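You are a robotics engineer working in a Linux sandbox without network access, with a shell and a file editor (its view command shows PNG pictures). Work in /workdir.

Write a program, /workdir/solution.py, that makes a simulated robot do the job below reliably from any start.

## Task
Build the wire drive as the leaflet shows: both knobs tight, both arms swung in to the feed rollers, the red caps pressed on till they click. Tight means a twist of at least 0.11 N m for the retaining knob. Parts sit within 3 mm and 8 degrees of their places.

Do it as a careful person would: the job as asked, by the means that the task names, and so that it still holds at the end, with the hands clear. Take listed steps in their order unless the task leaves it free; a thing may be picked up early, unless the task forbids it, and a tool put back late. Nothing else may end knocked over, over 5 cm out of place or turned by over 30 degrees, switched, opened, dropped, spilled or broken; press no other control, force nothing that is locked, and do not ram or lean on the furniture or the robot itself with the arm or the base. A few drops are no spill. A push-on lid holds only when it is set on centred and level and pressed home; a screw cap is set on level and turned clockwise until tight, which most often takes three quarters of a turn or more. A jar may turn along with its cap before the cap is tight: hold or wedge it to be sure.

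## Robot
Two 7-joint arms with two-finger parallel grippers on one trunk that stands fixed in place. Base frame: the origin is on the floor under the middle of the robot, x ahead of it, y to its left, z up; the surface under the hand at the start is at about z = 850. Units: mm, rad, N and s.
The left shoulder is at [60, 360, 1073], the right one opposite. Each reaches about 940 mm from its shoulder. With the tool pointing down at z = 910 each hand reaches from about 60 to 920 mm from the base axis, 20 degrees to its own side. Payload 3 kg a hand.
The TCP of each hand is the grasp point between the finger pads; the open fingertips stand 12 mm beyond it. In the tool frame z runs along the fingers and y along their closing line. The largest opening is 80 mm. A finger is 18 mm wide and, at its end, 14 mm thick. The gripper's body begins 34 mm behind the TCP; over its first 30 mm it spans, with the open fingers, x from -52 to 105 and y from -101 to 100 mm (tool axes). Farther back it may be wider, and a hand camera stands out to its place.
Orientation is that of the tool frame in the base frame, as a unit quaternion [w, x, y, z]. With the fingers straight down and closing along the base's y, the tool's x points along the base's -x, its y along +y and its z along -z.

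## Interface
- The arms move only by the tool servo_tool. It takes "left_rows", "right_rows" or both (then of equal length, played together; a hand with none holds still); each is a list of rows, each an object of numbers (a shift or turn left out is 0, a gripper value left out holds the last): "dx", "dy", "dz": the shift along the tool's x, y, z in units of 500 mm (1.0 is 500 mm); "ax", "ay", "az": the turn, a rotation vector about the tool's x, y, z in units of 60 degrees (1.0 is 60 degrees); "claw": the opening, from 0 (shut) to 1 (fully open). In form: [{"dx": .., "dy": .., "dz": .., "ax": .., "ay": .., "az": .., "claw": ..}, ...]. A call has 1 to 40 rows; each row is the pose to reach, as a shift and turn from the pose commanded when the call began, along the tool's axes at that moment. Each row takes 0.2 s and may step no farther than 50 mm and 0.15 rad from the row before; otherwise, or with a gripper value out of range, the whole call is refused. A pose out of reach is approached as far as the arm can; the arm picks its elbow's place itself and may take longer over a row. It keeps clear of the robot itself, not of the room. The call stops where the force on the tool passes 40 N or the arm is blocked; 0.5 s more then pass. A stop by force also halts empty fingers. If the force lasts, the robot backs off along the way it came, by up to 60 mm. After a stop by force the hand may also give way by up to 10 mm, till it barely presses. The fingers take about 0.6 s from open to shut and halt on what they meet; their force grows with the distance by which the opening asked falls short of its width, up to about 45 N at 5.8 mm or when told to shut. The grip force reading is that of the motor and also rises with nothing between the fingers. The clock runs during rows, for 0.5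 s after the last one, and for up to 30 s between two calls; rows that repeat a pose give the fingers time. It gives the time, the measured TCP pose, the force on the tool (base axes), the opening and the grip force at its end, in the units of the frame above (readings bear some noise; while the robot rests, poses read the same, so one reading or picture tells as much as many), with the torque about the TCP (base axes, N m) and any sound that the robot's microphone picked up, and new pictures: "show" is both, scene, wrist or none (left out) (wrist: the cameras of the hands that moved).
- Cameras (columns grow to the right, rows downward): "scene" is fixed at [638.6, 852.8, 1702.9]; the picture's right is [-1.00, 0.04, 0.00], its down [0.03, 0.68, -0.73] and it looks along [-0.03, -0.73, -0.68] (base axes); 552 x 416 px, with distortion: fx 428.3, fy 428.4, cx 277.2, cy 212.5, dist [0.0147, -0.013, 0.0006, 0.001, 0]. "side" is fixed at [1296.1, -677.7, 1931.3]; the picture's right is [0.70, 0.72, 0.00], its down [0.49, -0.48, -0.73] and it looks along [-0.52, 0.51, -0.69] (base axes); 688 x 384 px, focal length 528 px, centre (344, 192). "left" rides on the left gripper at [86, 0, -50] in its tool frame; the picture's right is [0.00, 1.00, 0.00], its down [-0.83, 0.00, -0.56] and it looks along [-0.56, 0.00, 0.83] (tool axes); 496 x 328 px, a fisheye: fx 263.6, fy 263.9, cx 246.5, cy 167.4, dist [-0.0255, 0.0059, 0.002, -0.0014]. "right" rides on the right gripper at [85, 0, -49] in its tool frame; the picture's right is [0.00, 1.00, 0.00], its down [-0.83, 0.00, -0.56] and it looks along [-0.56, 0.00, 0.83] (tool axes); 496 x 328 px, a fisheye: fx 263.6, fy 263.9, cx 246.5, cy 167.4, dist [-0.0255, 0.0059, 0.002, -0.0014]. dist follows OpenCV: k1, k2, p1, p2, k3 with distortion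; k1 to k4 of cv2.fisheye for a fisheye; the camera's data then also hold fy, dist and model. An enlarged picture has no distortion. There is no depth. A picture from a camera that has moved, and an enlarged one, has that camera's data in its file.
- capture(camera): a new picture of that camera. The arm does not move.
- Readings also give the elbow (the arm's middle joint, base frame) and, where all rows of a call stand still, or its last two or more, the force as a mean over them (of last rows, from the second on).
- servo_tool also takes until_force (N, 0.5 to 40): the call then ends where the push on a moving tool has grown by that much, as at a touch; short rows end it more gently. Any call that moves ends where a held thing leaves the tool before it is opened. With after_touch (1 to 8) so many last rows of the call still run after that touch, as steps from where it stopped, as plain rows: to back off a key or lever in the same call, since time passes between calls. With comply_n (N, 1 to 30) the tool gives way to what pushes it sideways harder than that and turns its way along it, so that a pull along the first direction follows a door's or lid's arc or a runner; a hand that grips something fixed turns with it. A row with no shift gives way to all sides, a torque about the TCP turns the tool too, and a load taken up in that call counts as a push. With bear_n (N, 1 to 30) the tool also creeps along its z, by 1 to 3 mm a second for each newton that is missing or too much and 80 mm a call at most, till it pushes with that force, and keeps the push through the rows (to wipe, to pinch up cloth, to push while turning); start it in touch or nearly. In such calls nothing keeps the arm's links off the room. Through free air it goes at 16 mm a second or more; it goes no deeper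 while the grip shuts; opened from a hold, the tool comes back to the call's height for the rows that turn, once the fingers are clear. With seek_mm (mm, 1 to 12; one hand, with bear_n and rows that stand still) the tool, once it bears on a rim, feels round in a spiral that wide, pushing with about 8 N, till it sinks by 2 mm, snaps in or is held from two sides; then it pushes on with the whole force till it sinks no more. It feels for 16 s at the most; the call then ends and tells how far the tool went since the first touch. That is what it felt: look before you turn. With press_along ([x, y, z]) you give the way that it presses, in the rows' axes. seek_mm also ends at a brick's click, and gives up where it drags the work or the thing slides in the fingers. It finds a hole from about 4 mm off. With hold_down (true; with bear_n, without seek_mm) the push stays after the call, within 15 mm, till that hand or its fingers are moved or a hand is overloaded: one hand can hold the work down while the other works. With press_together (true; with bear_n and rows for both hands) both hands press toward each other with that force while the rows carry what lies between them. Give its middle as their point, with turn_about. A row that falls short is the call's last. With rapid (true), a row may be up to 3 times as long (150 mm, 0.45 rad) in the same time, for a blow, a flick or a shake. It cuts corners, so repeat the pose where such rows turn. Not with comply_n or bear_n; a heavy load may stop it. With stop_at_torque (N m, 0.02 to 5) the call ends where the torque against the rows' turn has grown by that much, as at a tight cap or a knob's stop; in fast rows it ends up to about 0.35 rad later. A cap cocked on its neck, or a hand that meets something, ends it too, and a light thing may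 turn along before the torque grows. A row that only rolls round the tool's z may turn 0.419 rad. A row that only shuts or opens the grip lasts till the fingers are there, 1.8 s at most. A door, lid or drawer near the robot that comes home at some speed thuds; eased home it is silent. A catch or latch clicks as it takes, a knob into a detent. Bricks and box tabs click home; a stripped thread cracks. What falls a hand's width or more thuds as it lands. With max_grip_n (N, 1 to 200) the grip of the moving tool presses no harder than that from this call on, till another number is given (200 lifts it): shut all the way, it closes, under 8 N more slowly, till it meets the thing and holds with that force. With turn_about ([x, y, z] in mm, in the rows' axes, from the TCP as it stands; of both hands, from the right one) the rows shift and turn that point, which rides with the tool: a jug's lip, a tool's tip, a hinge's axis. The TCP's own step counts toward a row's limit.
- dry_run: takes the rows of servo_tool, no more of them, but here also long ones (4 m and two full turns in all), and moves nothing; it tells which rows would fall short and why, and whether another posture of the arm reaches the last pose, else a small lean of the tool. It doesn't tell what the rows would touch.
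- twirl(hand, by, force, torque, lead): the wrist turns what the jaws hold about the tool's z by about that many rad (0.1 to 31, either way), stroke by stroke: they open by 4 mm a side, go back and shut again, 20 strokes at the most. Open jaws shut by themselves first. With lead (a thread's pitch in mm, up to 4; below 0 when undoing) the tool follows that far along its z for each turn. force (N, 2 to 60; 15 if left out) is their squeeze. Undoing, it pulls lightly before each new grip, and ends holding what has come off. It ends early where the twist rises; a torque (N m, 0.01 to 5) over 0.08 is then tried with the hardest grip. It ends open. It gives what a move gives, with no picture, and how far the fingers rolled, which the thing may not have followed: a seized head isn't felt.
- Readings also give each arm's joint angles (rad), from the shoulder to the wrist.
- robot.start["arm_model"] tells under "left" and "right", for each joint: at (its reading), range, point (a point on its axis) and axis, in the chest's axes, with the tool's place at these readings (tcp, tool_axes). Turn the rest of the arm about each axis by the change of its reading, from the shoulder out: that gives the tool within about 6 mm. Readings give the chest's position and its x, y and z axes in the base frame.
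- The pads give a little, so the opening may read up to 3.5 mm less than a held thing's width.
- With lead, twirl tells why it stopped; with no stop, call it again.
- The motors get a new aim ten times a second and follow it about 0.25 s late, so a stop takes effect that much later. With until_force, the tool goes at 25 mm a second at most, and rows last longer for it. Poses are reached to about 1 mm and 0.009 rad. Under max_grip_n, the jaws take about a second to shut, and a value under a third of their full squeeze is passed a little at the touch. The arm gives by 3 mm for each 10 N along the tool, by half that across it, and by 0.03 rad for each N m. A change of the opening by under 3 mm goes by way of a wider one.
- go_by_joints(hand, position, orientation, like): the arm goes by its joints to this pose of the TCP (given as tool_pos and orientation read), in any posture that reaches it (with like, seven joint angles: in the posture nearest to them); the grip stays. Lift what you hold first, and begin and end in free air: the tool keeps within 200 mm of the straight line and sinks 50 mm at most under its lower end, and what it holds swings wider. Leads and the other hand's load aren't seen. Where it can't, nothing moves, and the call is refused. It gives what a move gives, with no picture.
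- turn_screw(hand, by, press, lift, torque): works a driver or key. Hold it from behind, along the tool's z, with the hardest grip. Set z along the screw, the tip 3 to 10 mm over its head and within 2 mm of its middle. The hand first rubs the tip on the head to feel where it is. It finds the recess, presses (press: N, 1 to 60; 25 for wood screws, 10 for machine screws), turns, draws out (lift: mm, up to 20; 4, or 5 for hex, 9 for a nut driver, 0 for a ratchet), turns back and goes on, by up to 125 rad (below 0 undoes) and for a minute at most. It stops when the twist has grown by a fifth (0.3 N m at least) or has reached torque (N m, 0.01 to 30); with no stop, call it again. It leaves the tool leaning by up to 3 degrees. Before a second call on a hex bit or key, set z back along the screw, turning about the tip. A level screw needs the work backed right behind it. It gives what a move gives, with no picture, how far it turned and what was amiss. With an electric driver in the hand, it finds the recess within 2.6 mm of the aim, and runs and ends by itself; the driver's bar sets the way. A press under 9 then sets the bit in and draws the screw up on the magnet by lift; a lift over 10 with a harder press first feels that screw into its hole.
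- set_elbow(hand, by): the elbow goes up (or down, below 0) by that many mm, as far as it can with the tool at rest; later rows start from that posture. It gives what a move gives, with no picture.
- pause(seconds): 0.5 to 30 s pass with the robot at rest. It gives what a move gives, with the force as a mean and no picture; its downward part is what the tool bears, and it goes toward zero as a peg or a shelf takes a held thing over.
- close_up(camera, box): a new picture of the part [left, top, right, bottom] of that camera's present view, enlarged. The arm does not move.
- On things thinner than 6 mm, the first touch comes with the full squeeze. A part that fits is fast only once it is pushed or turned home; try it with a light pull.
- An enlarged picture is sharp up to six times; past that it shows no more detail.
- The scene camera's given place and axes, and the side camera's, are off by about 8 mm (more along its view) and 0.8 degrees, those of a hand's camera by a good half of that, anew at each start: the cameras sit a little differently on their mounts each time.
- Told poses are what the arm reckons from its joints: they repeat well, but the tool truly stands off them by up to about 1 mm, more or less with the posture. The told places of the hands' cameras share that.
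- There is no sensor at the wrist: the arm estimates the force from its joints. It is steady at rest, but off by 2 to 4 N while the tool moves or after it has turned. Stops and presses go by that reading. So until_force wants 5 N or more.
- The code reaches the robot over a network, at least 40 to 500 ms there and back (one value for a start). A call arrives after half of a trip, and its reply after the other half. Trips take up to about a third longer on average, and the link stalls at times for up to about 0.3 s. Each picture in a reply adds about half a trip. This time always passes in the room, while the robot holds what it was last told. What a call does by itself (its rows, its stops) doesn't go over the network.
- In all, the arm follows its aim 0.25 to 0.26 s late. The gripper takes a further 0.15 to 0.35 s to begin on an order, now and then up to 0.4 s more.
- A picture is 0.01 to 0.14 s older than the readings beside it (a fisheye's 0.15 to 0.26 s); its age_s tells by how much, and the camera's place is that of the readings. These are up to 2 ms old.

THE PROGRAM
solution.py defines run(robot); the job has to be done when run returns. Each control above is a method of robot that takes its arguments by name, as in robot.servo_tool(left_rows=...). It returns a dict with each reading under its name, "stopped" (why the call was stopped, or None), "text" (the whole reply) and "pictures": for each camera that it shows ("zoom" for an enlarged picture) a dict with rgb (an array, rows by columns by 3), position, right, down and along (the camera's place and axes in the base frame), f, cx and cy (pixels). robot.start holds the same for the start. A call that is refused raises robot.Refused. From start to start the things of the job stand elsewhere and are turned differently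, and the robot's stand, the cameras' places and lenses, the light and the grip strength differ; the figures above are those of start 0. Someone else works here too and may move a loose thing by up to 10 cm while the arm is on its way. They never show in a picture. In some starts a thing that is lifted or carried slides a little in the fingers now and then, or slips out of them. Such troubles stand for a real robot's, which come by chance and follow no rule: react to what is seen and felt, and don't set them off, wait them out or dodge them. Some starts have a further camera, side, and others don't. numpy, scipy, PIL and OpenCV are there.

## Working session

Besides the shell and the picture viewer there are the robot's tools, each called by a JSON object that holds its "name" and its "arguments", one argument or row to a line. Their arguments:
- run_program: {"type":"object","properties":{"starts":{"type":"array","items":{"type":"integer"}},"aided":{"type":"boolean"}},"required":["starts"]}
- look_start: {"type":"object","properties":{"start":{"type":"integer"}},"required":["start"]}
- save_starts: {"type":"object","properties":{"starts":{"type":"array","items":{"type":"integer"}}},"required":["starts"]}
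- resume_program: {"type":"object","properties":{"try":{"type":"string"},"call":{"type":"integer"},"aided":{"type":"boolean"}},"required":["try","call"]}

Start 0 reads:
time_s: 0.0
left_tool_pos: [507.0, 194.8, 1173.4]
left_orientation: [0.0, 0.0, 1.0, 0.0]
left_contact_force: [0.0, 0.0, 0.0]
left_moment: [0.0, 0.0, 0.0]
left_finger_gap: 80.0
left_gripper_force: 0.3
left_joint angles: [0.18, -0.271, 0.155, 2.098, 0.042, 1.311, 0.319]
left_elbow: [52.0, 348.9, 1399.1]
right_tool_pos: [597.7, -276.5, 1188.4]
right_orientation: [0.001, 0.0, 1.0, 0.0]
right_contact_force: [0.0, 0.0, 0.0]
right_moment: [0.0, 0.0, 0.0]
right_finger_gap: 80.0
right_gripper_force: 0.0
right_joint angles: [0.096, -0.059, 0.056, 1.836, 0.003, 1.363, 0.152]
right_elbow: [123.0, -349.0, 1393.0]
chest position: [0.0, 0.0, 1073.2]
chest axes: [[1.0, 0.0, 0.0], [0.0, 1.0, 0.0], [0.0, 0.0, 1.0]]
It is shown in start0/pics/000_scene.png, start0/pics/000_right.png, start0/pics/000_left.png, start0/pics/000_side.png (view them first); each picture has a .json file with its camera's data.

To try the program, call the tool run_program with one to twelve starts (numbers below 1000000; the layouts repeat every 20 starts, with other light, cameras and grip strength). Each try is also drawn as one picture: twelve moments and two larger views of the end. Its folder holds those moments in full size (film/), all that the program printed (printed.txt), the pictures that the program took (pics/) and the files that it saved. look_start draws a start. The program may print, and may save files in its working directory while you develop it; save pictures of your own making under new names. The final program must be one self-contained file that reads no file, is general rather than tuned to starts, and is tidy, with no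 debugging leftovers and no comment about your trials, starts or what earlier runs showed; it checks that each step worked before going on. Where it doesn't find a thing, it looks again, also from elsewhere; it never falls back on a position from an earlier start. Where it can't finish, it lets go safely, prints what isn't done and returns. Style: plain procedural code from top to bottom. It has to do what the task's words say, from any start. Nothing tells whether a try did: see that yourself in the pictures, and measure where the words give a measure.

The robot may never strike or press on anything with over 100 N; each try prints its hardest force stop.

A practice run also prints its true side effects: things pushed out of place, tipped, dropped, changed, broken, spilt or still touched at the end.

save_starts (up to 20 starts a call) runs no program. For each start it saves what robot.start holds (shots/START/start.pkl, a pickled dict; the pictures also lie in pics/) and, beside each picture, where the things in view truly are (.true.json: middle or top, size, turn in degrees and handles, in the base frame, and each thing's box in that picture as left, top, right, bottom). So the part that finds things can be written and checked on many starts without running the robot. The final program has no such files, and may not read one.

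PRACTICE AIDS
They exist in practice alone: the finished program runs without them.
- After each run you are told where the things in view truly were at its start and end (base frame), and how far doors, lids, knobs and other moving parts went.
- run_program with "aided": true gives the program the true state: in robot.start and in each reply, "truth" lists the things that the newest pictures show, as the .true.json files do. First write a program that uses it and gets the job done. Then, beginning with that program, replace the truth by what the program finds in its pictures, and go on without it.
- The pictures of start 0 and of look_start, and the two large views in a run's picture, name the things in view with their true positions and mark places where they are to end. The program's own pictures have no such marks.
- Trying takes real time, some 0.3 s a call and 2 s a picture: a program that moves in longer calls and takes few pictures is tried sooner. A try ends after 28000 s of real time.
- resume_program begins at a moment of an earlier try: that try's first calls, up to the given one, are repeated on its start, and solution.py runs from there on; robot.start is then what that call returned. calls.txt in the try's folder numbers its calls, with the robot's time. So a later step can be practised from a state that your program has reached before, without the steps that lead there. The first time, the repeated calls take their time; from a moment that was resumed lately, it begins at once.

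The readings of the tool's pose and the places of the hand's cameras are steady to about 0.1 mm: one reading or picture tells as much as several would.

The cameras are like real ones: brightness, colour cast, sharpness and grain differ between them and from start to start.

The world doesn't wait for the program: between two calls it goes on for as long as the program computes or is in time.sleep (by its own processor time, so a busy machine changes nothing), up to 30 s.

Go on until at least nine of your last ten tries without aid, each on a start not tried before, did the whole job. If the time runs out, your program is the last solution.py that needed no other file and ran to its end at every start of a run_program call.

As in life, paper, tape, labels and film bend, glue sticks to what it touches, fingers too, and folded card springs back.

```bash
cd /workdir; ls -laR . | head -50; cat start0/pics/*.json
```

```text
.:
total 16
drwxr-xr-x  4 agent agent 4096 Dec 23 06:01 .
drwxr-xr-x 22 root  root  4096 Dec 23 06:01 ..
drwxr-xr-x  2 agent agent 4096 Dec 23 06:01 pics
drwxr-xr-x  3 agent agent 4096 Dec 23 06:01 start0

./pics:
total 8
drwxr-xr-x 2 agent agent 4096 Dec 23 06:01 .
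drwxr-xr-x 4 agent agent 4096 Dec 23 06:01 ..

./start0:
total 12
drwxr-xr-x 3 agent agent 4096 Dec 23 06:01 .
drwxr-xr-x 4 agent agent 4096 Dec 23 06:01 ..
drwxr-xr-x 2 agent agent 4096 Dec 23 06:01 pics

./start0/pics:
total 1472
drwxr-xr-x 2 agent agent   4096 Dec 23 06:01 .
drwxr-xr-x 3 agent agent   4096 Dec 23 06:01 ..
-rw-r--r-- 1 agent agent    265 Jan  1  1970 000_left.json
-rw-r--r-- 1 agent agent 298990 Jan  1  1970 000_left.png
-rw-r--r-- 1 agent agent    270 Jan  1  1970 000_right.json
-rw-r--r-- 1 agent agent 277902 Jan  1  1970 000_right.png
-rw-r--r-- 1 agent agent    272 Jan  1  1970 000_scene.json
-rw-r--r-- 1 agent agent 416866 Jan  1  1970 000_scene.png
-rw-r--r-- 1 agent agent    196 Jan  1  1970 000_side.json
-rw-r--r-- 1 agent agent 483621 Jan  1  1970 000_side.png
{"position": [421.2, 195.4, 1223.7], "right": [-0.0002, 1.0, -0.0001], "down": [0.8271, 0.0003, 0.562], "along": [0.562, 0.0, -0.8271], "f": 263.6, "cx": 246.5, "cy": 167.4, "fy": 263.9, "dist": [-0.0255, 0.0059, 0.002, -0.0014], "model": "fisheye", "age_s": 0.195}{"position": [513.4, -276.5, 1236.5], "right": [0.0002, 1.0, -0.0002], "down": [0.827, -0.0001, 0.5622], "along": [0.5622, -0.0003, -0.827], "f": 263.6, "cx": 246.5, "cy": 167.4, "fy": 263.9, "dist": [-0.0255, 0.0059, 0.002, -0.0014], "model": "fisheye", "age_s": 0.248}{"position": [638.6, 852.8, 1702.9], "right": [-0.9992, 0.0394, 0.0], "down": [0.0269, 0.6817, -0.7311], "along": [-0.0288, -0.7306, -0.6822], "f": 428.3, "cx": 277.2, "cy": 212.5, "fy": 428.4, "dist": [0.0147, -0.013, 0.0006, 0.001, 0], "model": "radial", "age_s": 0.034}{"position": [1296.1, -677.7, 1931.3], "right": [0.6975, 0.7165, 0.0], "down": [0.4913, -0.4782, -0.728], "along": [-0.5216, 0.5078, -0.6856], "f": 527.5, "cx": 344.0, "cy": 192.0, "age_s": 0.047}
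```

View /workdir/start0/pics/000_scene.png

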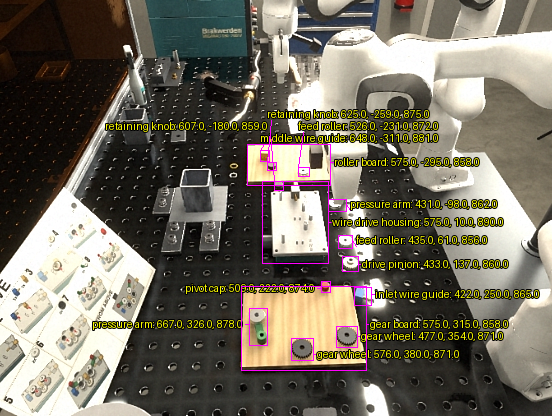

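View /workdir/start0/pics/000_right.png

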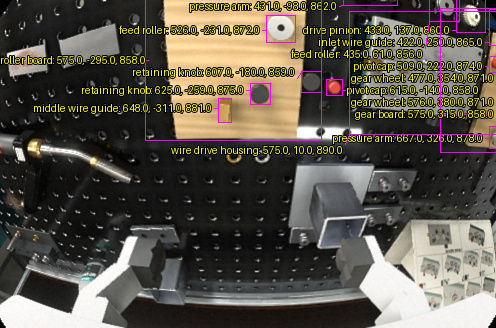

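View /workdir/start0/pics/000_left.png

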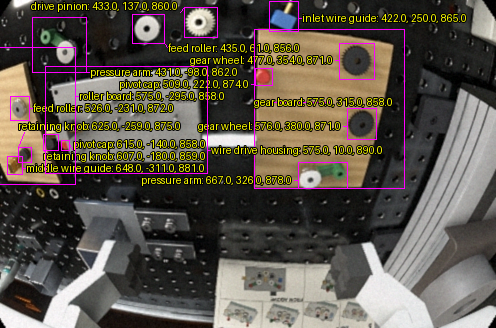

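View /workdir/start0/pics/000_side.png

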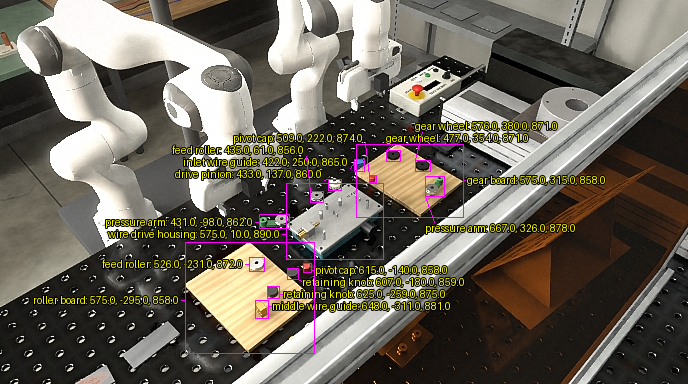

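{"name": "save_starts", "arguments": {
  "starts": [0,1,2,3,4,5,6,7,8,9,10,11,12,13,14,15,16,17,18,19]
}}

```text
shots/0: start.pkl, pics/000_scene.true.json, pics/000_right.true.json, pics/000_left.true.json, pics/000_side.true.json
shots/1: start.pkl, pics/000_scene.true.json, pics/000_right.true.json, pics/000_left.true.json, pics/000_side.true.json
shots/2: start.pkl, pics/000_scene.true.json, pics/000_right.true.json, pics/000_left.true.json, pics/000_side.true.json
shots/3: start.pkl, pics/000_scene.true.json, pics/000_right.true.json, pics/000_left.true.json, pics/000_side.true.json
shots/4: start.pkl, pics/000_scene.true.json, pics/000_right.true.json, pics/000_left.true.json, pics/000_side.true.json
shots/5: start.pkl, pics/000_scene.true.json, pics/000_right.true.json, pics/000_left.true.json, pics/000_side.true.json
shots/6: start.pkl, pics/000_scene.true.json, pics/000_right.true.json, pics/000_left.true.json, pics/000_side.true.json
shots/7: start.pkl, pics/000_scene.true.json, pics/000_right.true.json, pics/000_left.true.json, pics/000_side.true.json
shots/8: start.pkl, pics/000_scene.true.json, pics/000_right.true.json, pics/000_left.true.json, pics/000_side.true.json
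shots/9: start.pkl, pics/000_scene.true.json, pics/000_right.true.json, pics/000_left.true.json, pics/000_side.true.json
shots/10: start.pkl, pics/000_scene.true.json, pics/000_right.true.json, pics/000_left.true.json, pics/000_side.true.json
shots/11: start.pkl, pics/000_scene.true.json, pics/000_right.true.json, pics/000_left.true.json, pics/000_side.true.json
shots/12: start.pkl, pics/000_scene.true.json, pics/000_right.true.json, pics/000_left.true.json, pics/000_side.true.json
shots/13: start.pkl, pics/000_scene.true.json, pics/000_right.true.json, pics/000_left.true.json, pics/000_side.true.json
shots/14: start.pkl, pics/000_scene.true.json, pics/000_right.true.json, pics/000_left.true.json, pics/000_side.true.json
shots/15: start.pkl, pics/000_scene.true.json, pics/000_right.true.json, pics/000_left.true.json, pics/000_side.true.json
shots/16: start.pkl, pics/000_scene.true.json, pics/000_right.true.json, pics/000_left.true.json, pics/000_side.true.json
shots/17: start.pkl, pics/000_scene.true.json, pics/000_right.true.json, pics/000_left.true.json, pics/000_side.true.json
shots/18: start.pkl, pics/000_scene.true.json, pics/000_right.true.json, pics/000_left.true.json, pics/000_side.true.json
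shots/19: start.pkl, pics/000_scene.true.json, pics/000_right.true.json, pics/000_left.true.json, pics/000_side.true.json
```

```bash
cd /workdir; ls -R shots | head -40; nproc; free -g; python3 -c "import cv2, scipy, numpy; print(cv2.__version__, scipy.__version__, numpy.__version__)"; python3 --version; pip list 2>/dev/null
```

```text
shots:
0
1
10
11
12
13
14
15
16
17
18
19
2
3
4
5
6
7
8
9

shots/0:
pics
start.pkl

shots/0/pics:
000_left.json
000_left.png
000_left.true.json
000_right.json
000_right.png
000_right.true.json
000_scene.json
000_scene.png
000_scene.true.json
000_side.json
000_side.png
000_side.true.json

2
               total        used        free      shared  buff/cache   available
Mem:               3           0           3           0           0           3
Swap:              0           0           0
4.12.0 1.16.1 2.3.5
Python 3.13.15
```

```bash
cd /workdir; cat shots/0/pics/000_scene.true.json; echo; python3 -c "
import pickle
s=pickle.load(open('shots/0/start.pkl','rb'))
for k,v in s.items():
    if k=='pictures':
        for c,p in v.items(): print(c,{a:(b.shape if a=='rgb' else b) for a,b in p.items()})
    else: print(k,v)
"
```

```text
{"time_s": 0.0, "things": [{"name": "middle wire guide", "centre": [648.0, -311.0, 881.0], "size": [16.0, 26.0, 30.0], "yaw": 83.0, "tilt": 0, "foot_top_z": [866.0, 896.0], "box": [260, 150, 269, 161]}, {"name": "inlet wire guide", "centre": [422.0, 250.0, 865.0], "size": [38.0, 26.0, 30.0], "yaw": 157.0, "tilt": 0, "foot_top_z": [850.0, 880.0], "box": [354, 287, 371, 305]}, {"name": "drive pinion", "centre": [433.0, 137.0, 860.0], "size": [37.0, 37.0, 20.0], "yaw": 95.0, "tilt": 0, "foot_top_z": [850.0, 870.0], "box": [342, 256, 358, 271]}, {"name": "gear wheel", "centre": [477.0, 354.0, 871.0], "size":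 [41.0, 41.0, 10.0], "yaw": 130.0, "tilt": 0, "foot_top_z": [866.0, 876.0], "box": [336, 326, 357, 347]}, {"name": "feed roller", "centre": [435.0, 61.0, 856.0], "size": [37.0, 37.0, 12.0], "yaw": 95.0, "tilt": 0, "foot_top_z": [850.0, 862.0], "box": [338, 235, 352, 248]}, {"name": "pressure arm", "centre": [667.0, 326.0, 878.0], "size": [81.0, 37.0, 24.0], "yaw": -78.0, "tilt": 0, "foot_top_z": [866.0, 890.0], "box": [249, 308, 267, 345]}, {"name": "gear wheel", "centre": [576.0, 380.0, 871.0], "size": [41.0, 41.0, 10.0], "yaw": 1.0, "tilt": 0, "foot_top_z": [866.0, 876.0], "box": [291, 338, 313, 360]}, {"name": "feed roller", "centre": [526.0, -231.0, 872.0], "size": [37.0, 37.0, 12.0], "yaw": 90.0, "tilt": 0, "foot_top_z": [866.0, 878.0], "box": [298, 167, 309, 176]}, {"name": "pressure arm", "centre": [431.0, -98.0, 862.0], "size": [81.0, 37.0, 24.0], "yaw": 49.0, "tilt": 0, "foot_top_z": [850.0, 874.0], "box": [328, 199, 346, 211]}, {"name": "retaining knob", "centre": [607.0, -180.0, 859.0], "size": [28.0, 28.0, 18.0], "yaw": 76.0, "tilt": 0, "foot_top_z": [850.0, 868.0], "box": [274, 181, 283, 190]}, {"name": "pivot cap", "centre": [509.0, 222.0, 874.0], "size": [20.0, 20.0, 16.0], "yaw": 52.0, "tilt": 0, "foot_top_z": [866.0, 882.0], "box": [321, 281, 330, 292]}, {"name": "retaining knob", "centre": [625.0, -259.0, 875.0], "size": [28.0, 28.0, 18.0], "yaw": -58.0, "tilt": 0, "foot_top_z": [866.0, 884.0], "box": [267, 162, 276, 170]}, {"name": "pivot cap", "centre": [615.0, -140.0, 858.0], "size": [20.0, 20.0, 16.0], "yaw": 93.0, "tilt": 0, "foot_top_z": [850.0, 866.0]}, {"name": "roller board", "centre": [575.0, -295.0, 858.0], "size": [200.0, 260.0, 16.0], "yaw": -90.0, "tilt": 0, "foot_top_z": [850.0, 866.0], "box": [247, 144, 330, 185]}, {"name": "gear board",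 "centre": [575.0, 315.0, 858.0], "size": [200.0, 260.0, 16.0], "yaw": -90.0, "tilt": 0, "foot_top_z": [850.0, 866.0], "box": [241, 286, 366, 370]}, {"name": "wire drive housing", "centre": [575.0, 10.0, 890.0], "size": [254.0, 166.0, 81.0], "yaw": -90.0, "tilt": 0, "foot_top_z": [850.0, 931.0], "box": [262, 181, 328, 263]}]}
stopped None
text time_s: 0.0
left_tool_pos: [507.0, 194.8, 1173.4]
left_orientation: [0.0, 0.0, 1.0, 0.0]
left_contact_force: [0.0, 0.0, 0.0]
left_moment: [0.0, 0.0, 0.0]
left_finger_gap: 80.0
left_gripper_force: 0.3
left_joint angles: [0.18, -0.271, 0.155, 2.098, 0.042, 1.311, 0.319]
left_elbow: [52.0, 348.9, 1399.1]
right_tool_pos: [597.7, -276.5, 1188.4]
right_orientation: [0.001, 0.0, 1.0, 0.0]
right_contact_force: [0.0, 0.0, 0.0]
right_moment: [0.0, 0.0, 0.0]
right_finger_gap: 80.0
right_gripper_force: 0.0
right_joint angles: [0.096, -0.059, 0.056, 1.836, 0.003, 1.363, 0.152]
right_elbow: [123.0, -349.0, 1393.0]
chest position: [0.0, 0.0, 1073.2]
chest axes: [[1.0, 0.0, 0.0], [0.0, 1.0, 0.0], [0.0, 0.0, 1.0]]
time_s 0.0
left_tool_pos [507.0, 194.8, 1173.4]
left_orientation [0.0, 0.0, 1.0, 0.0]
left_contact_force [0.0, 0.0, 0.0]
left_moment [0.0, 0.0, 0.0]
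left_finger_gap 80.0
left_gripper_force 0.3
left_joint angles [0.18, -0.271, 0.155, 2.098, 0.042, 1.311, 0.319]
left_elbow [52.0, 348.9, 1399.1]
right_tool_pos [597.7, -276.5, 1188.4]
right_orientation [0.001, 0.0, 1.0, 0.0]
right_contact_force [0.0, 0.0, 0.0]
right_moment [0.0, 0.0, 0.0]
right_finger_gap 80.0
right_gripper_force 0.0
right_joint angles [0.096, -0.059, 0.056, 1.836, 0.003, 1.363, 0.152]
right_elbow [123.0, -349.0, 1393.0]
chest position [0.0, 0.0, 1073.2]
chest axes [[1.0, 0.0, 0.0], [0.0, 1.0, 0.0], [0.0, 0.0, 1.0]]
scene {'position': array([ 638.6,  852.8, 1702.9]), 'right': array([-0.9992,  0.0394,  0.    ]), 'down': array([ 0.0269,  0.6817, -0.7311]), 'along': array([-0.0288, -0.7306, -0.6822]), 'f': 428.3, 'cx': 277.2, 'cy': 212.5, 'fy': 428.4, 'dist': array([ 0.0147, -0.013 ,  0.0006,  0.001 ,  0.    ]), 'model': 'radial', 'age_s': 0.034, 'rgb': (416, 552, 3)}
right {'position': array([ 513.4, -276.5, 1236.5]), 'right': array([ 2.e-04,  1.e+00, -2.e-04]), 'down': array([ 8.270e-01, -1.000e-04,  5.622e-01]), 'along': array([ 5.622e-01, -3.000e-04, -8.270e-01]), 'f': 263.6, 'cx': 246.5, 'cy': 167.4, 'fy': 263.9, 'dist': array([-0.0255,  0.0059,  0.002 , -0.0014]), 'model': 'fisheye', 'age_s': 0.248, 'rgb': (328, 496, 3)}
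left {'position': array([ 421.2,  195.4, 1223.7]), 'right': array([-2.e-04,  1.e+00, -1.e-04]), 'down': array([8.271e-01, 3.000e-04, 5.620e-01]), 'along': array([ 0.562 ,  0.    , -0.8271]), 'f': 263.6, 'cx': 246.5, 'cy': 167.4, 'fy': 263.9, 'dist': array([-0.0255,  0.0059,  0.002 , -0.0014]), 'model': 'fisheye', 'age_s': 0.195, 'rgb': (328, 496, 3)}
side {'position': array([1296.1, -677.7, 1931.3]), 'right': array([0.6975, 0.7165, 0.    ]), 'down': array([ 0.4913, -0.4782, -0.728 ]), 'along': array([-0.5216,  0.5078, -0.6856]), 'f': 527.5, 'cx': 344.0, 'cy': 192.0, 'age_s': 0.047, 'rgb': (384, 688, 3)}
arm_model {'left': {'at': [0.18012, -0.27018, 0.15464, 2.09841, 0.04224, 1.31039, 0.31852], 'range': [[-2.86234, 2.86234], [-1.72788, 1.72788], [-2.86234, 2.86234], [0.10472, 3.03687], [-2.86234, 2.86234], [-0.57596, 3.12414], [-3.64774, 2.07694]], 'point': [[60.0, 360.0, 0.0], [60.0, 360.0, 0.0], [-23.0, 375.1, 304.5], [52.0, 348.5, 326.3], [423.5, 222.4, 307.1], [423.5, 222.4, 307.1], [507.1, 194.9, 200.2]], 'axis': [[0.0, 0.0, -1.0], [0.1792, 0.9838, 0.0], [0.2626, -0.0478, -0.9637], [0.3231, 0.9455, 0.0411], [-0.9178, 0.3025, 0.2573], [0.3131, 0.9497, 0.0003], [-0.0002, -0.0002, 1.0]], 'slides': [False, False, False, False, False, False, False], 'tcp': [507.1, 194.9, 100.2], 'tool_axes': [[-1.0, -0.0001, -0.0002], [-0.0001, 1.0, 0.0002], [0.0002, 0.0002, -1.0]]}, 'right': {'at': [0.09564, -0.05969, 0.05655, 1.83661, 0.00349, 1.36363, 0.15167], 'range': [[-2.86234, 2.86234], [-1.72788, 1.72788], [-2.86234, 2.86234], [0.10472, 3.03687], [-2.86234, 2.86234], [-0.57596, 3.12414], [-3.64774, 2.07694]], 'point': [[60.0, -360.0, 0.0], [60.0, -360.0, 0.0], [41.2, -361.8, 315.4], [122.6, -349.3, 320.4], [510.8, -289.7, 322.5], [510.8, -289.7, 322.5], [597.9, -276.5, 215.6]], 'axis':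 [[0.0, 0.0, 1.0], [-0.0956, 0.9954, 0.0], [-0.0595, -0.0057, 0.9982], [-0.1516, 0.9884, -0.0034], [0.9676, 0.1477, -0.2047], [-0.1509, 0.9886, 0.0], [0.0009, 0.0002, -1.0]], 'slides': [False, False, False, False, False, False, False], 'tcp': [598.0, -276.4, 115.6], 'tool_axes': [[-1.0, 0.0002, -0.0009], [0.0002, 1.0, 0.0002], [0.0009, 0.0002, -1.0]]}}
```

```bash
cd /workdir; python3 -c "
import json,glob
for s in range(20):
    th={}
    for f in glob.glob(f'shots/{s}/pics/*.true.json'):
        for t in json.load(open(f))['things']:
            th[(t['name'],tuple(t['centre']))]=t
    print(s)
    for k in sorted(th):
        t=th[k]; print('   ',t['name'],t['centre'],t['size'],t['yaw'],t['tilt'])
" | head -150
python3 -c "
from PIL import Image
W=Image.new('RGB',(552*4,416*3))
for i in range(12):
    im=Image.open(f'/workdir/shots/{i}/pics/000_scene.png'); print(im.size)
    W.paste(im,(552*(i%4),416*(i//4)))
W.save('/workdir/m.png')
"
```

```text
0
    drive pinion [433.0, 137.0, 860.0] [37.0, 37.0, 20.0] 95.0 0
    feed roller [435.0, 61.0, 856.0] [37.0, 37.0, 12.0] 95.0 0
    feed roller [526.0, -231.0, 872.0] [37.0, 37.0, 12.0] 90.0 0
    gear board [575.0, 315.0, 858.0] [200.0, 260.0, 16.0] -90.0 0
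    gear wheel [477.0, 354.0, 871.0] [41.0, 41.0, 10.0] 130.0 0
    gear wheel [576.0, 380.0, 871.0] [41.0, 41.0, 10.0] 1.0 0
    inlet wire guide [422.0, 250.0, 865.0] [38.0, 26.0, 30.0] 157.0 0
    middle wire guide [648.0, -311.0, 881.0] [16.0, 26.0, 30.0] 83.0 0
    pivot cap [509.0, 222.0, 874.0] [20.0, 20.0, 16.0] 52.0 0
    pivot cap [615.0, -140.0, 858.0] [20.0, 20.0, 16.0] 93.0 0
    pressure arm [431.0, -98.0, 862.0] [81.0, 37.0, 24.0] 49.0 0
    pressure arm [667.0, 326.0, 878.0] [81.0, 37.0, 24.0] -78.0 0
    retaining knob [607.0, -180.0, 859.0] [28.0, 28.0, 18.0] 76.0 0
    retaining knob [625.0, -259.0, 875.0] [28.0, 28.0, 18.0] -58.0 0
    roller board [575.0, -295.0, 858.0] [200.0, 260.0, 16.0] -90.0 0
    wire drive housing [575.0, 10.0, 890.0] [254.0, 166.0, 81.0] -90.0 0
1
    drive pinion [472.0, 319.0, 869.0] [37.0, 37.0, 20.0] -1.0 37
    feed roller [451.0, -159.0, 856.0] [37.0, 37.0, 12.0] 49.0 0
    feed roller [599.0, -496.0, 872.0] [37.0, 37.0, 12.0] 149.0 0
    gear board [589.0, 236.0, 858.0] [200.0, 260.0, 16.0] -74.0 0
    gear wheel [433.0, 19.0, 855.0] [41.0, 41.0, 10.0] -29.0 0
    gear wheel [451.0, 228.0, 868.0] [41.0, 41.0, 10.0] 19.0 44
    inlet wire guide [534.0, 307.0, 881.0] [38.0, 26.0, 30.0] 103.0 0
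    knurled fixture pin [800.0, -50.0, 859.0] [23.0, 23.0, 48.0] -90.0 0
    middle wire guide [581.0, -258.0, 865.0] [16.0, 26.0, 30.0] 102.0 0
    pivot cap [444.0, -423.0, 860.0] [20.0, 20.0, 16.0] -89.0 88
    pivot cap [611.0, 73.0, 858.0] [20.0, 20.0, 16.0] -45.0 0
    pressure arm [638.0, 303.0, 878.0] [81.0, 37.0, 24.0] 125.0 0
    pressure arm [665.0, -411.0, 878.0] [81.0, 37.0, 24.0] -44.0 0
    retaining knob [546.0, -430.0, 875.0] [28.0, 28.0, 18.0] -90.0 0
    retaining knob [574.0, -366.0, 875.0] [28.0, 28.0, 18.0] 145.0 0
    wire drive housing [575.0, -90.0, 890.0] [254.0, 166.0, 81.0] -90.0 0
2
    drive pinion [495.0, 256.0, 870.0] [37.0, 37.0, 20.0] 102.0 51
    feed roller [589.0, -243.0, 872.0] [37.0, 37.0, 12.0] -98.0 0
    feed roller [646.0, -426.0, 872.0] [37.0, 37.0, 12.0] -85.0 0
    gear board [633.0, 277.0, 858.0] [200.0, 260.0, 16.0] -85.0 0
    gear wheel [482.0, -14.0, 855.0] [41.0, 41.0, 10.0] 172.0 0
    gear wheel [587.0, 134.0, 855.0] [41.0, 41.0, 10.0] 118.0 0
    inlet wire guide [704.0, 265.0, 881.0] [38.0, 26.0, 30.0] 23.0 0
    middle wire guide [589.0, -465.0, 865.0] [16.0, 26.0, 30.0] 161.0 0
    pivot cap [563.0, -194.0, 858.0] [20.0, 20.0, 16.0] -180.0 0
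    pivot cap [716.0, 188.0, 874.0] [20.0, 20.0, 16.0] -104.0 0
    pressure arm [520.0, 162.0, 877.0] [81.0, 37.0, 24.0] -116.0 31
    pressure arm [621.0, -333.0, 878.0] [81.0, 37.0, 24.0] 83.0 0
    retaining knob [508.0, -124.0, 859.0] [28.0, 28.0, 18.0] -164.0 0
    retaining knob [529.0, -245.0, 875.0] [28.0, 28.0, 18.0] -34.0 0
    roller board [581.0, -332.0, 858.0] [200.0, 260.0, 16.0] -91.0 0
    wire drive housing [625.0, -40.0, 890.0] [254.0, 166.0, 81.0] -90.0 0
3
    drive pinion [700.0, 351.0, 876.0] [37.0, 37.0, 20.0] -76.0 0
    feed roller [550.0, -306.0, 872.0] [37.0, 37.0, 12.0] -41.0 0
    feed roller [606.0, -375.0, 872.0] [37.0, 37.0, 12.0] -173.0 0
    gear board [628.0, 323.0, 858.0] [200.0, 260.0, 16.0] -89.0 0
    gear wheel [607.0, 192.0, 855.0] [41.0, 41.0, 10.0] -149.0 0
    gear wheel [712.0, 242.0, 871.0] [41.0, 41.0, 10.0] 166.0 0
    inlet wire guide [508.0, 161.0, 865.0] [38.0, 26.0, 30.0] 56.0 0
    middle wire guide [491.0, -142.0, 865.0] [16.0, 26.0, 30.0] -76.0 0
    pivot cap [467.0, 189.0, 858.0] [20.0, 20.0, 16.0] -131.0 180
    pivot cap [569.0, -257.0, 874.0] [20.0, 20.0, 16.0] 83.0 0
    pressure arm [609.0, 449.0, 871.0] [81.0, 37.0, 24.0] -74.0 15
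    pressure arm [708.0, -262.0, 878.0] [81.0, 37.0, 24.0] -93.0 0
    retaining knob [545.0, -432.0, 859.0] [28.0, 28.0, 18.0] -3.0 180
    retaining knob [711.0, -153.0, 859.0] [28.0, 28.0, 18.0] -142.0 0
    roller board [621.0, -298.0, 858.0] [200.0, 260.0, 16.0] -93.0 0
    wire drive housing [625.0, 10.0, 890.0] [254.0, 166.0, 81.0] -90.0 0
4
    drive pinion [521.0, 265.0, 876.0] [37.0, 37.0, 20.0] -162.0 0
    feed roller [572.0, -236.0, 872.0] [37.0, 37.0, 12.0] 98.0 0
    feed roller [594.0, -367.0, 856.0] [37.0, 37.0, 12.0] -130.0 0
    gear board [608.0, 368.0, 858.0] [200.0, 260.0, 16.0] -87.0 0
    gear wheel [489.0, 482.0, 863.0] [41.0, 41.0, 10.0] -173.0 23
    gear wheel [614.0, 297.0, 871.0] [41.0, 41.0, 10.0] 169.0 0
    hollow metal block [842.0, -59.0, 906.0] [80.0, 80.0, 96.0] -90.0 0
    inlet wire guide [562.0, 461.0, 881.0] [38.0, 26.0, 30.0] 148.0 0
    middle wire guide [479.0, -108.0, 865.0] [16.0, 26.0, 30.0] -156.0 0
    pivot cap [460.0, 196.0, 858.0] [20.0, 20.0, 16.0] 40.0 0
    pivot cap [658.0, -279.0, 874.0] [20.0, 20.0, 16.0] 166.0 0
    pressure arm [444.0, -276.0, 875.0] [81.0, 37.0, 24.0] -178.0 25
    pressure arm [645.0, 412.0, 878.0] [81.0, 37.0, 24.0] -67.0 0
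    retaining knob [438.0, -192.0, 862.0] [28.0, 28.0, 18.0] 29.0 43
    retaining knob [658.0, -110.0, 859.0] [28.0, 28.0, 18.0] -106.0 0
    roller board [583.0, -245.0, 858.0] [200.0, 260.0, 16.0] -89.0 0
5
    drive pinion [628.0, 193.0, 860.0] [37.0, 37.0, 20.0] -117.0 0
    feed roller [634.0, -313.0, 872.0] [37.0, 37.0, 12.0] -37.0 0
    feed roller [643.0, -153.0, 856.0] [37.0, 37.0, 12.0] -163.0 0
    gear board [675.0, 315.0, 858.0] [200.0, 260.0, 16.0] -90.0 0
    gear wheel [539.0, 279.0, 867.0] [41.0, 41.0, 10.0] -78.0 42
    gear wheel [564.0, 438.0, 855.0] [41.0, 41.0, 10.0] -89.0 0
    inlet wire guide [684.0, 281.0, 881.0] [38.0, 26.0, 30.0] 144.0 0
    middle wire guide [565.0, -53.0, 865.0] [16.0, 26.0, 30.0] 110.0 0
    pivot cap [685.0, 196.0, 858.0] [20.0, 20.0, 16.0] -167.0 0
    pivot cap [755.0, -145.0, 858.0] [20.0, 20.0, 16.0] 57.0 0
    pressure arm [727.0, -339.0, 878.0] [81.0, 37.0, 24.0] -10.0 0
    pressure arm [770.0, 335.0, 878.0] [81.0, 37.0, 24.0] 119.0 0
    retaining knob [504.0, -364.0, 859.0] [28.0, 28.0, 18.0] 153.0 180
    retaining knob [736.0, -443.0, 859.0] [28.0, 28.0, 18.0] 104.0 180
    roller board [688.0, -299.0, 858.0] [200.0, 260.0, 16.0] -91.0 0
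    wire drive housing [675.0, 10.0, 890.0] [254.0, 166.0, 81.0] -90.0 0
6
    drive pinion [543.0, 1.0, 860.0] [37.0, 37.0, 20.0] -97.0 0
    feed roller [549.0, -147.0, 856.0] [37.0, 37.0, 12.0] -57.0 0
    feed roller [643.0, -409.0, 865.0] [37.0, 37.0, 12.0] 105.0 31
    gear board [676.0, 339.0, 858.0] [200.0, 260.0, 16.0] -86.0 0
    gear wheel [562.0, 226.0, 869.0] [41.0, 41.0, 10.0] 83.0 49
    gear wheel [768.0, 327.0, 871.0] [41.0, 41.0, 10.0] -48.0 0
    inlet wire guide [536.0, 145.0, 865.0] [38.0, 26.0, 30.0] -145.0 0
    middle wire guide [503.0, -240.0, 863.0] [16.0, 26.0, 30.0] -103.0 90
    pivot cap [725.0, -314.0, 874.0] [20.0, 20.0, 16.0] 159.0 0
    pivot cap [768.0, 232.0, 858.0] [20.0, 20.0, 16.0] 117.0 0
    pressure arm [634.0, 398.0, 878.0] [81.0, 37.0, 24.0] -116.0 0
    pressure arm [661.0, -240.0, 878.0] [81.0, 37.0, 24.0] 142.0 0
    retaining knob [613.0, -161.0, 859.0] [28.0, 28.0, 18.0] 31.0 0
    retaining knob [712.0, -439.0, 859.0] [28.0, 28.0, 18.0] 28.0 180
    roller board [675.0, -295.0, 858.0] [200.0, 260.0, 16.0] -90.0 0
    wire drive housing [675.0, 10.0, 890.0] [254.0, 166.0, 81.0] -90.0 0
7
    drive pinion [659.0, 185.0, 860.0] [37.0, 37.0, 20.0] -29.0 0
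    feed roller [512.0, -330.0, 867.0] [37.0, 37.0, 12.0] 126.0 45
    feed roller [525.0, -260.0, 872.0] [37.0, 37.0, 12.0] -77.0 0
    gear board [615.0, 309.0, 858.0] [200.0, 260.0, 16.0] -94.0 0
    gear wheel [529.0, 288.0, 871.0] [41.0, 41.0, 10.0] 128.0 0
    gear wheel [679.0, 415.0, 865.0] [41.0, 41.0, 10.0] -57.0 32
    inlet wire guide [447.0, 432.0, 869.0] [38.0, 26.0, 30.0] -135.0 90
    middle wire guide [577.0, -308.0, 881.0] [16.0, 26.0, 30.0] 34.0 0
    pivot cap [511.0, 186.0, 858.0] [20.0, 20.0, 16.0] 112.0 180
    pivot cap [678.0, -379.0, 874.0] [20.0, 20.0, 16.0] -133.0 0
    pressure arm [707.0, 303.0, 878.0] [81.0, 37.0, 24.0] 169.0 0
    pressure arm [713.0, -309.0, 878.0] [81.0, 37.0, 24.0] 133.0 0
    retaining knob [642.0, -300.0, 875.0] [28.0, 28.0, 18.0] 80.0 0
    retaining knob [720.0, -171.0, 859.0] [28.0, 28.0, 18.0] 158.0 0
    roller board [650.0, -321.0, 858.0] [200.0, 260.0, 16.0] -91.0 0
    wire drive housing [625.0, 10.0, 890.0] [254.0, 166.0, 81.0] -90.0 0
8
    drive pinion [578.0, 230.0, 860.0] [37.0, 37.0, 20.0] -59.0 0
    feed roller [577.0, -146.0, 872.0] [37.0, 37.0, 12.0] 16.0 0
    feed roller [643.0, -352.0, 867.0] [37.0, 37.0, 12.0] 7.0 46
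    gear board [703.0, 356.0, 858.0] [200.0, 260.0, 16.0] -89.0 0
    gear wheel [650.0, 250.0, 868.0] [41.0, 41.0, 10.0] -38.0 43
    gear wheel [720.0, 277.0, 871.0] [41.0, 41.0, 10.0] 11.0 0
    inlet wire guide [588.0, 385.0, 881.0] [38.0, 26.0, 30.0] -176.0 0
    middle wire guide [713.0, -112.0, 865.0] [16.0, 26.0, 30.0] -21.0 0
    pivot cap [549.0, -295.0, 874.0] [20.0, 20.0, 16.0] -21.0 0
    pivot cap [688.0, 483.0, 858.0] [20.0, 20.0, 16.0] 115.0 0
    pressure arm [669.0, 371.0, 878.0] [81.0, 37.0, 24.0] 61.0 0
    pressure arm [758.0, -210.0, 878.0] [81.0, 37.0, 24.0] 167.0 0
    retaining knob [535.0, -362.0, 864.0] [28.0, 28.0, 18.0] 160.0 90
(552, 416)
(552, 416)
(552, 416)
(552, 416)
(552, 416)
(552, 416)
(552, 416)
(552, 416)
(552, 416)
(552, 416)
(552, 416)
(552, 416)Traceback (most recent call last):
  File "<string>", line 10, in <module>
    t=th[k]; print('   ',t['name'],t['centre'],t['size'],t['yaw'],t['tilt'])
                                               ~^^^^^^^^
KeyError: 'size'
```

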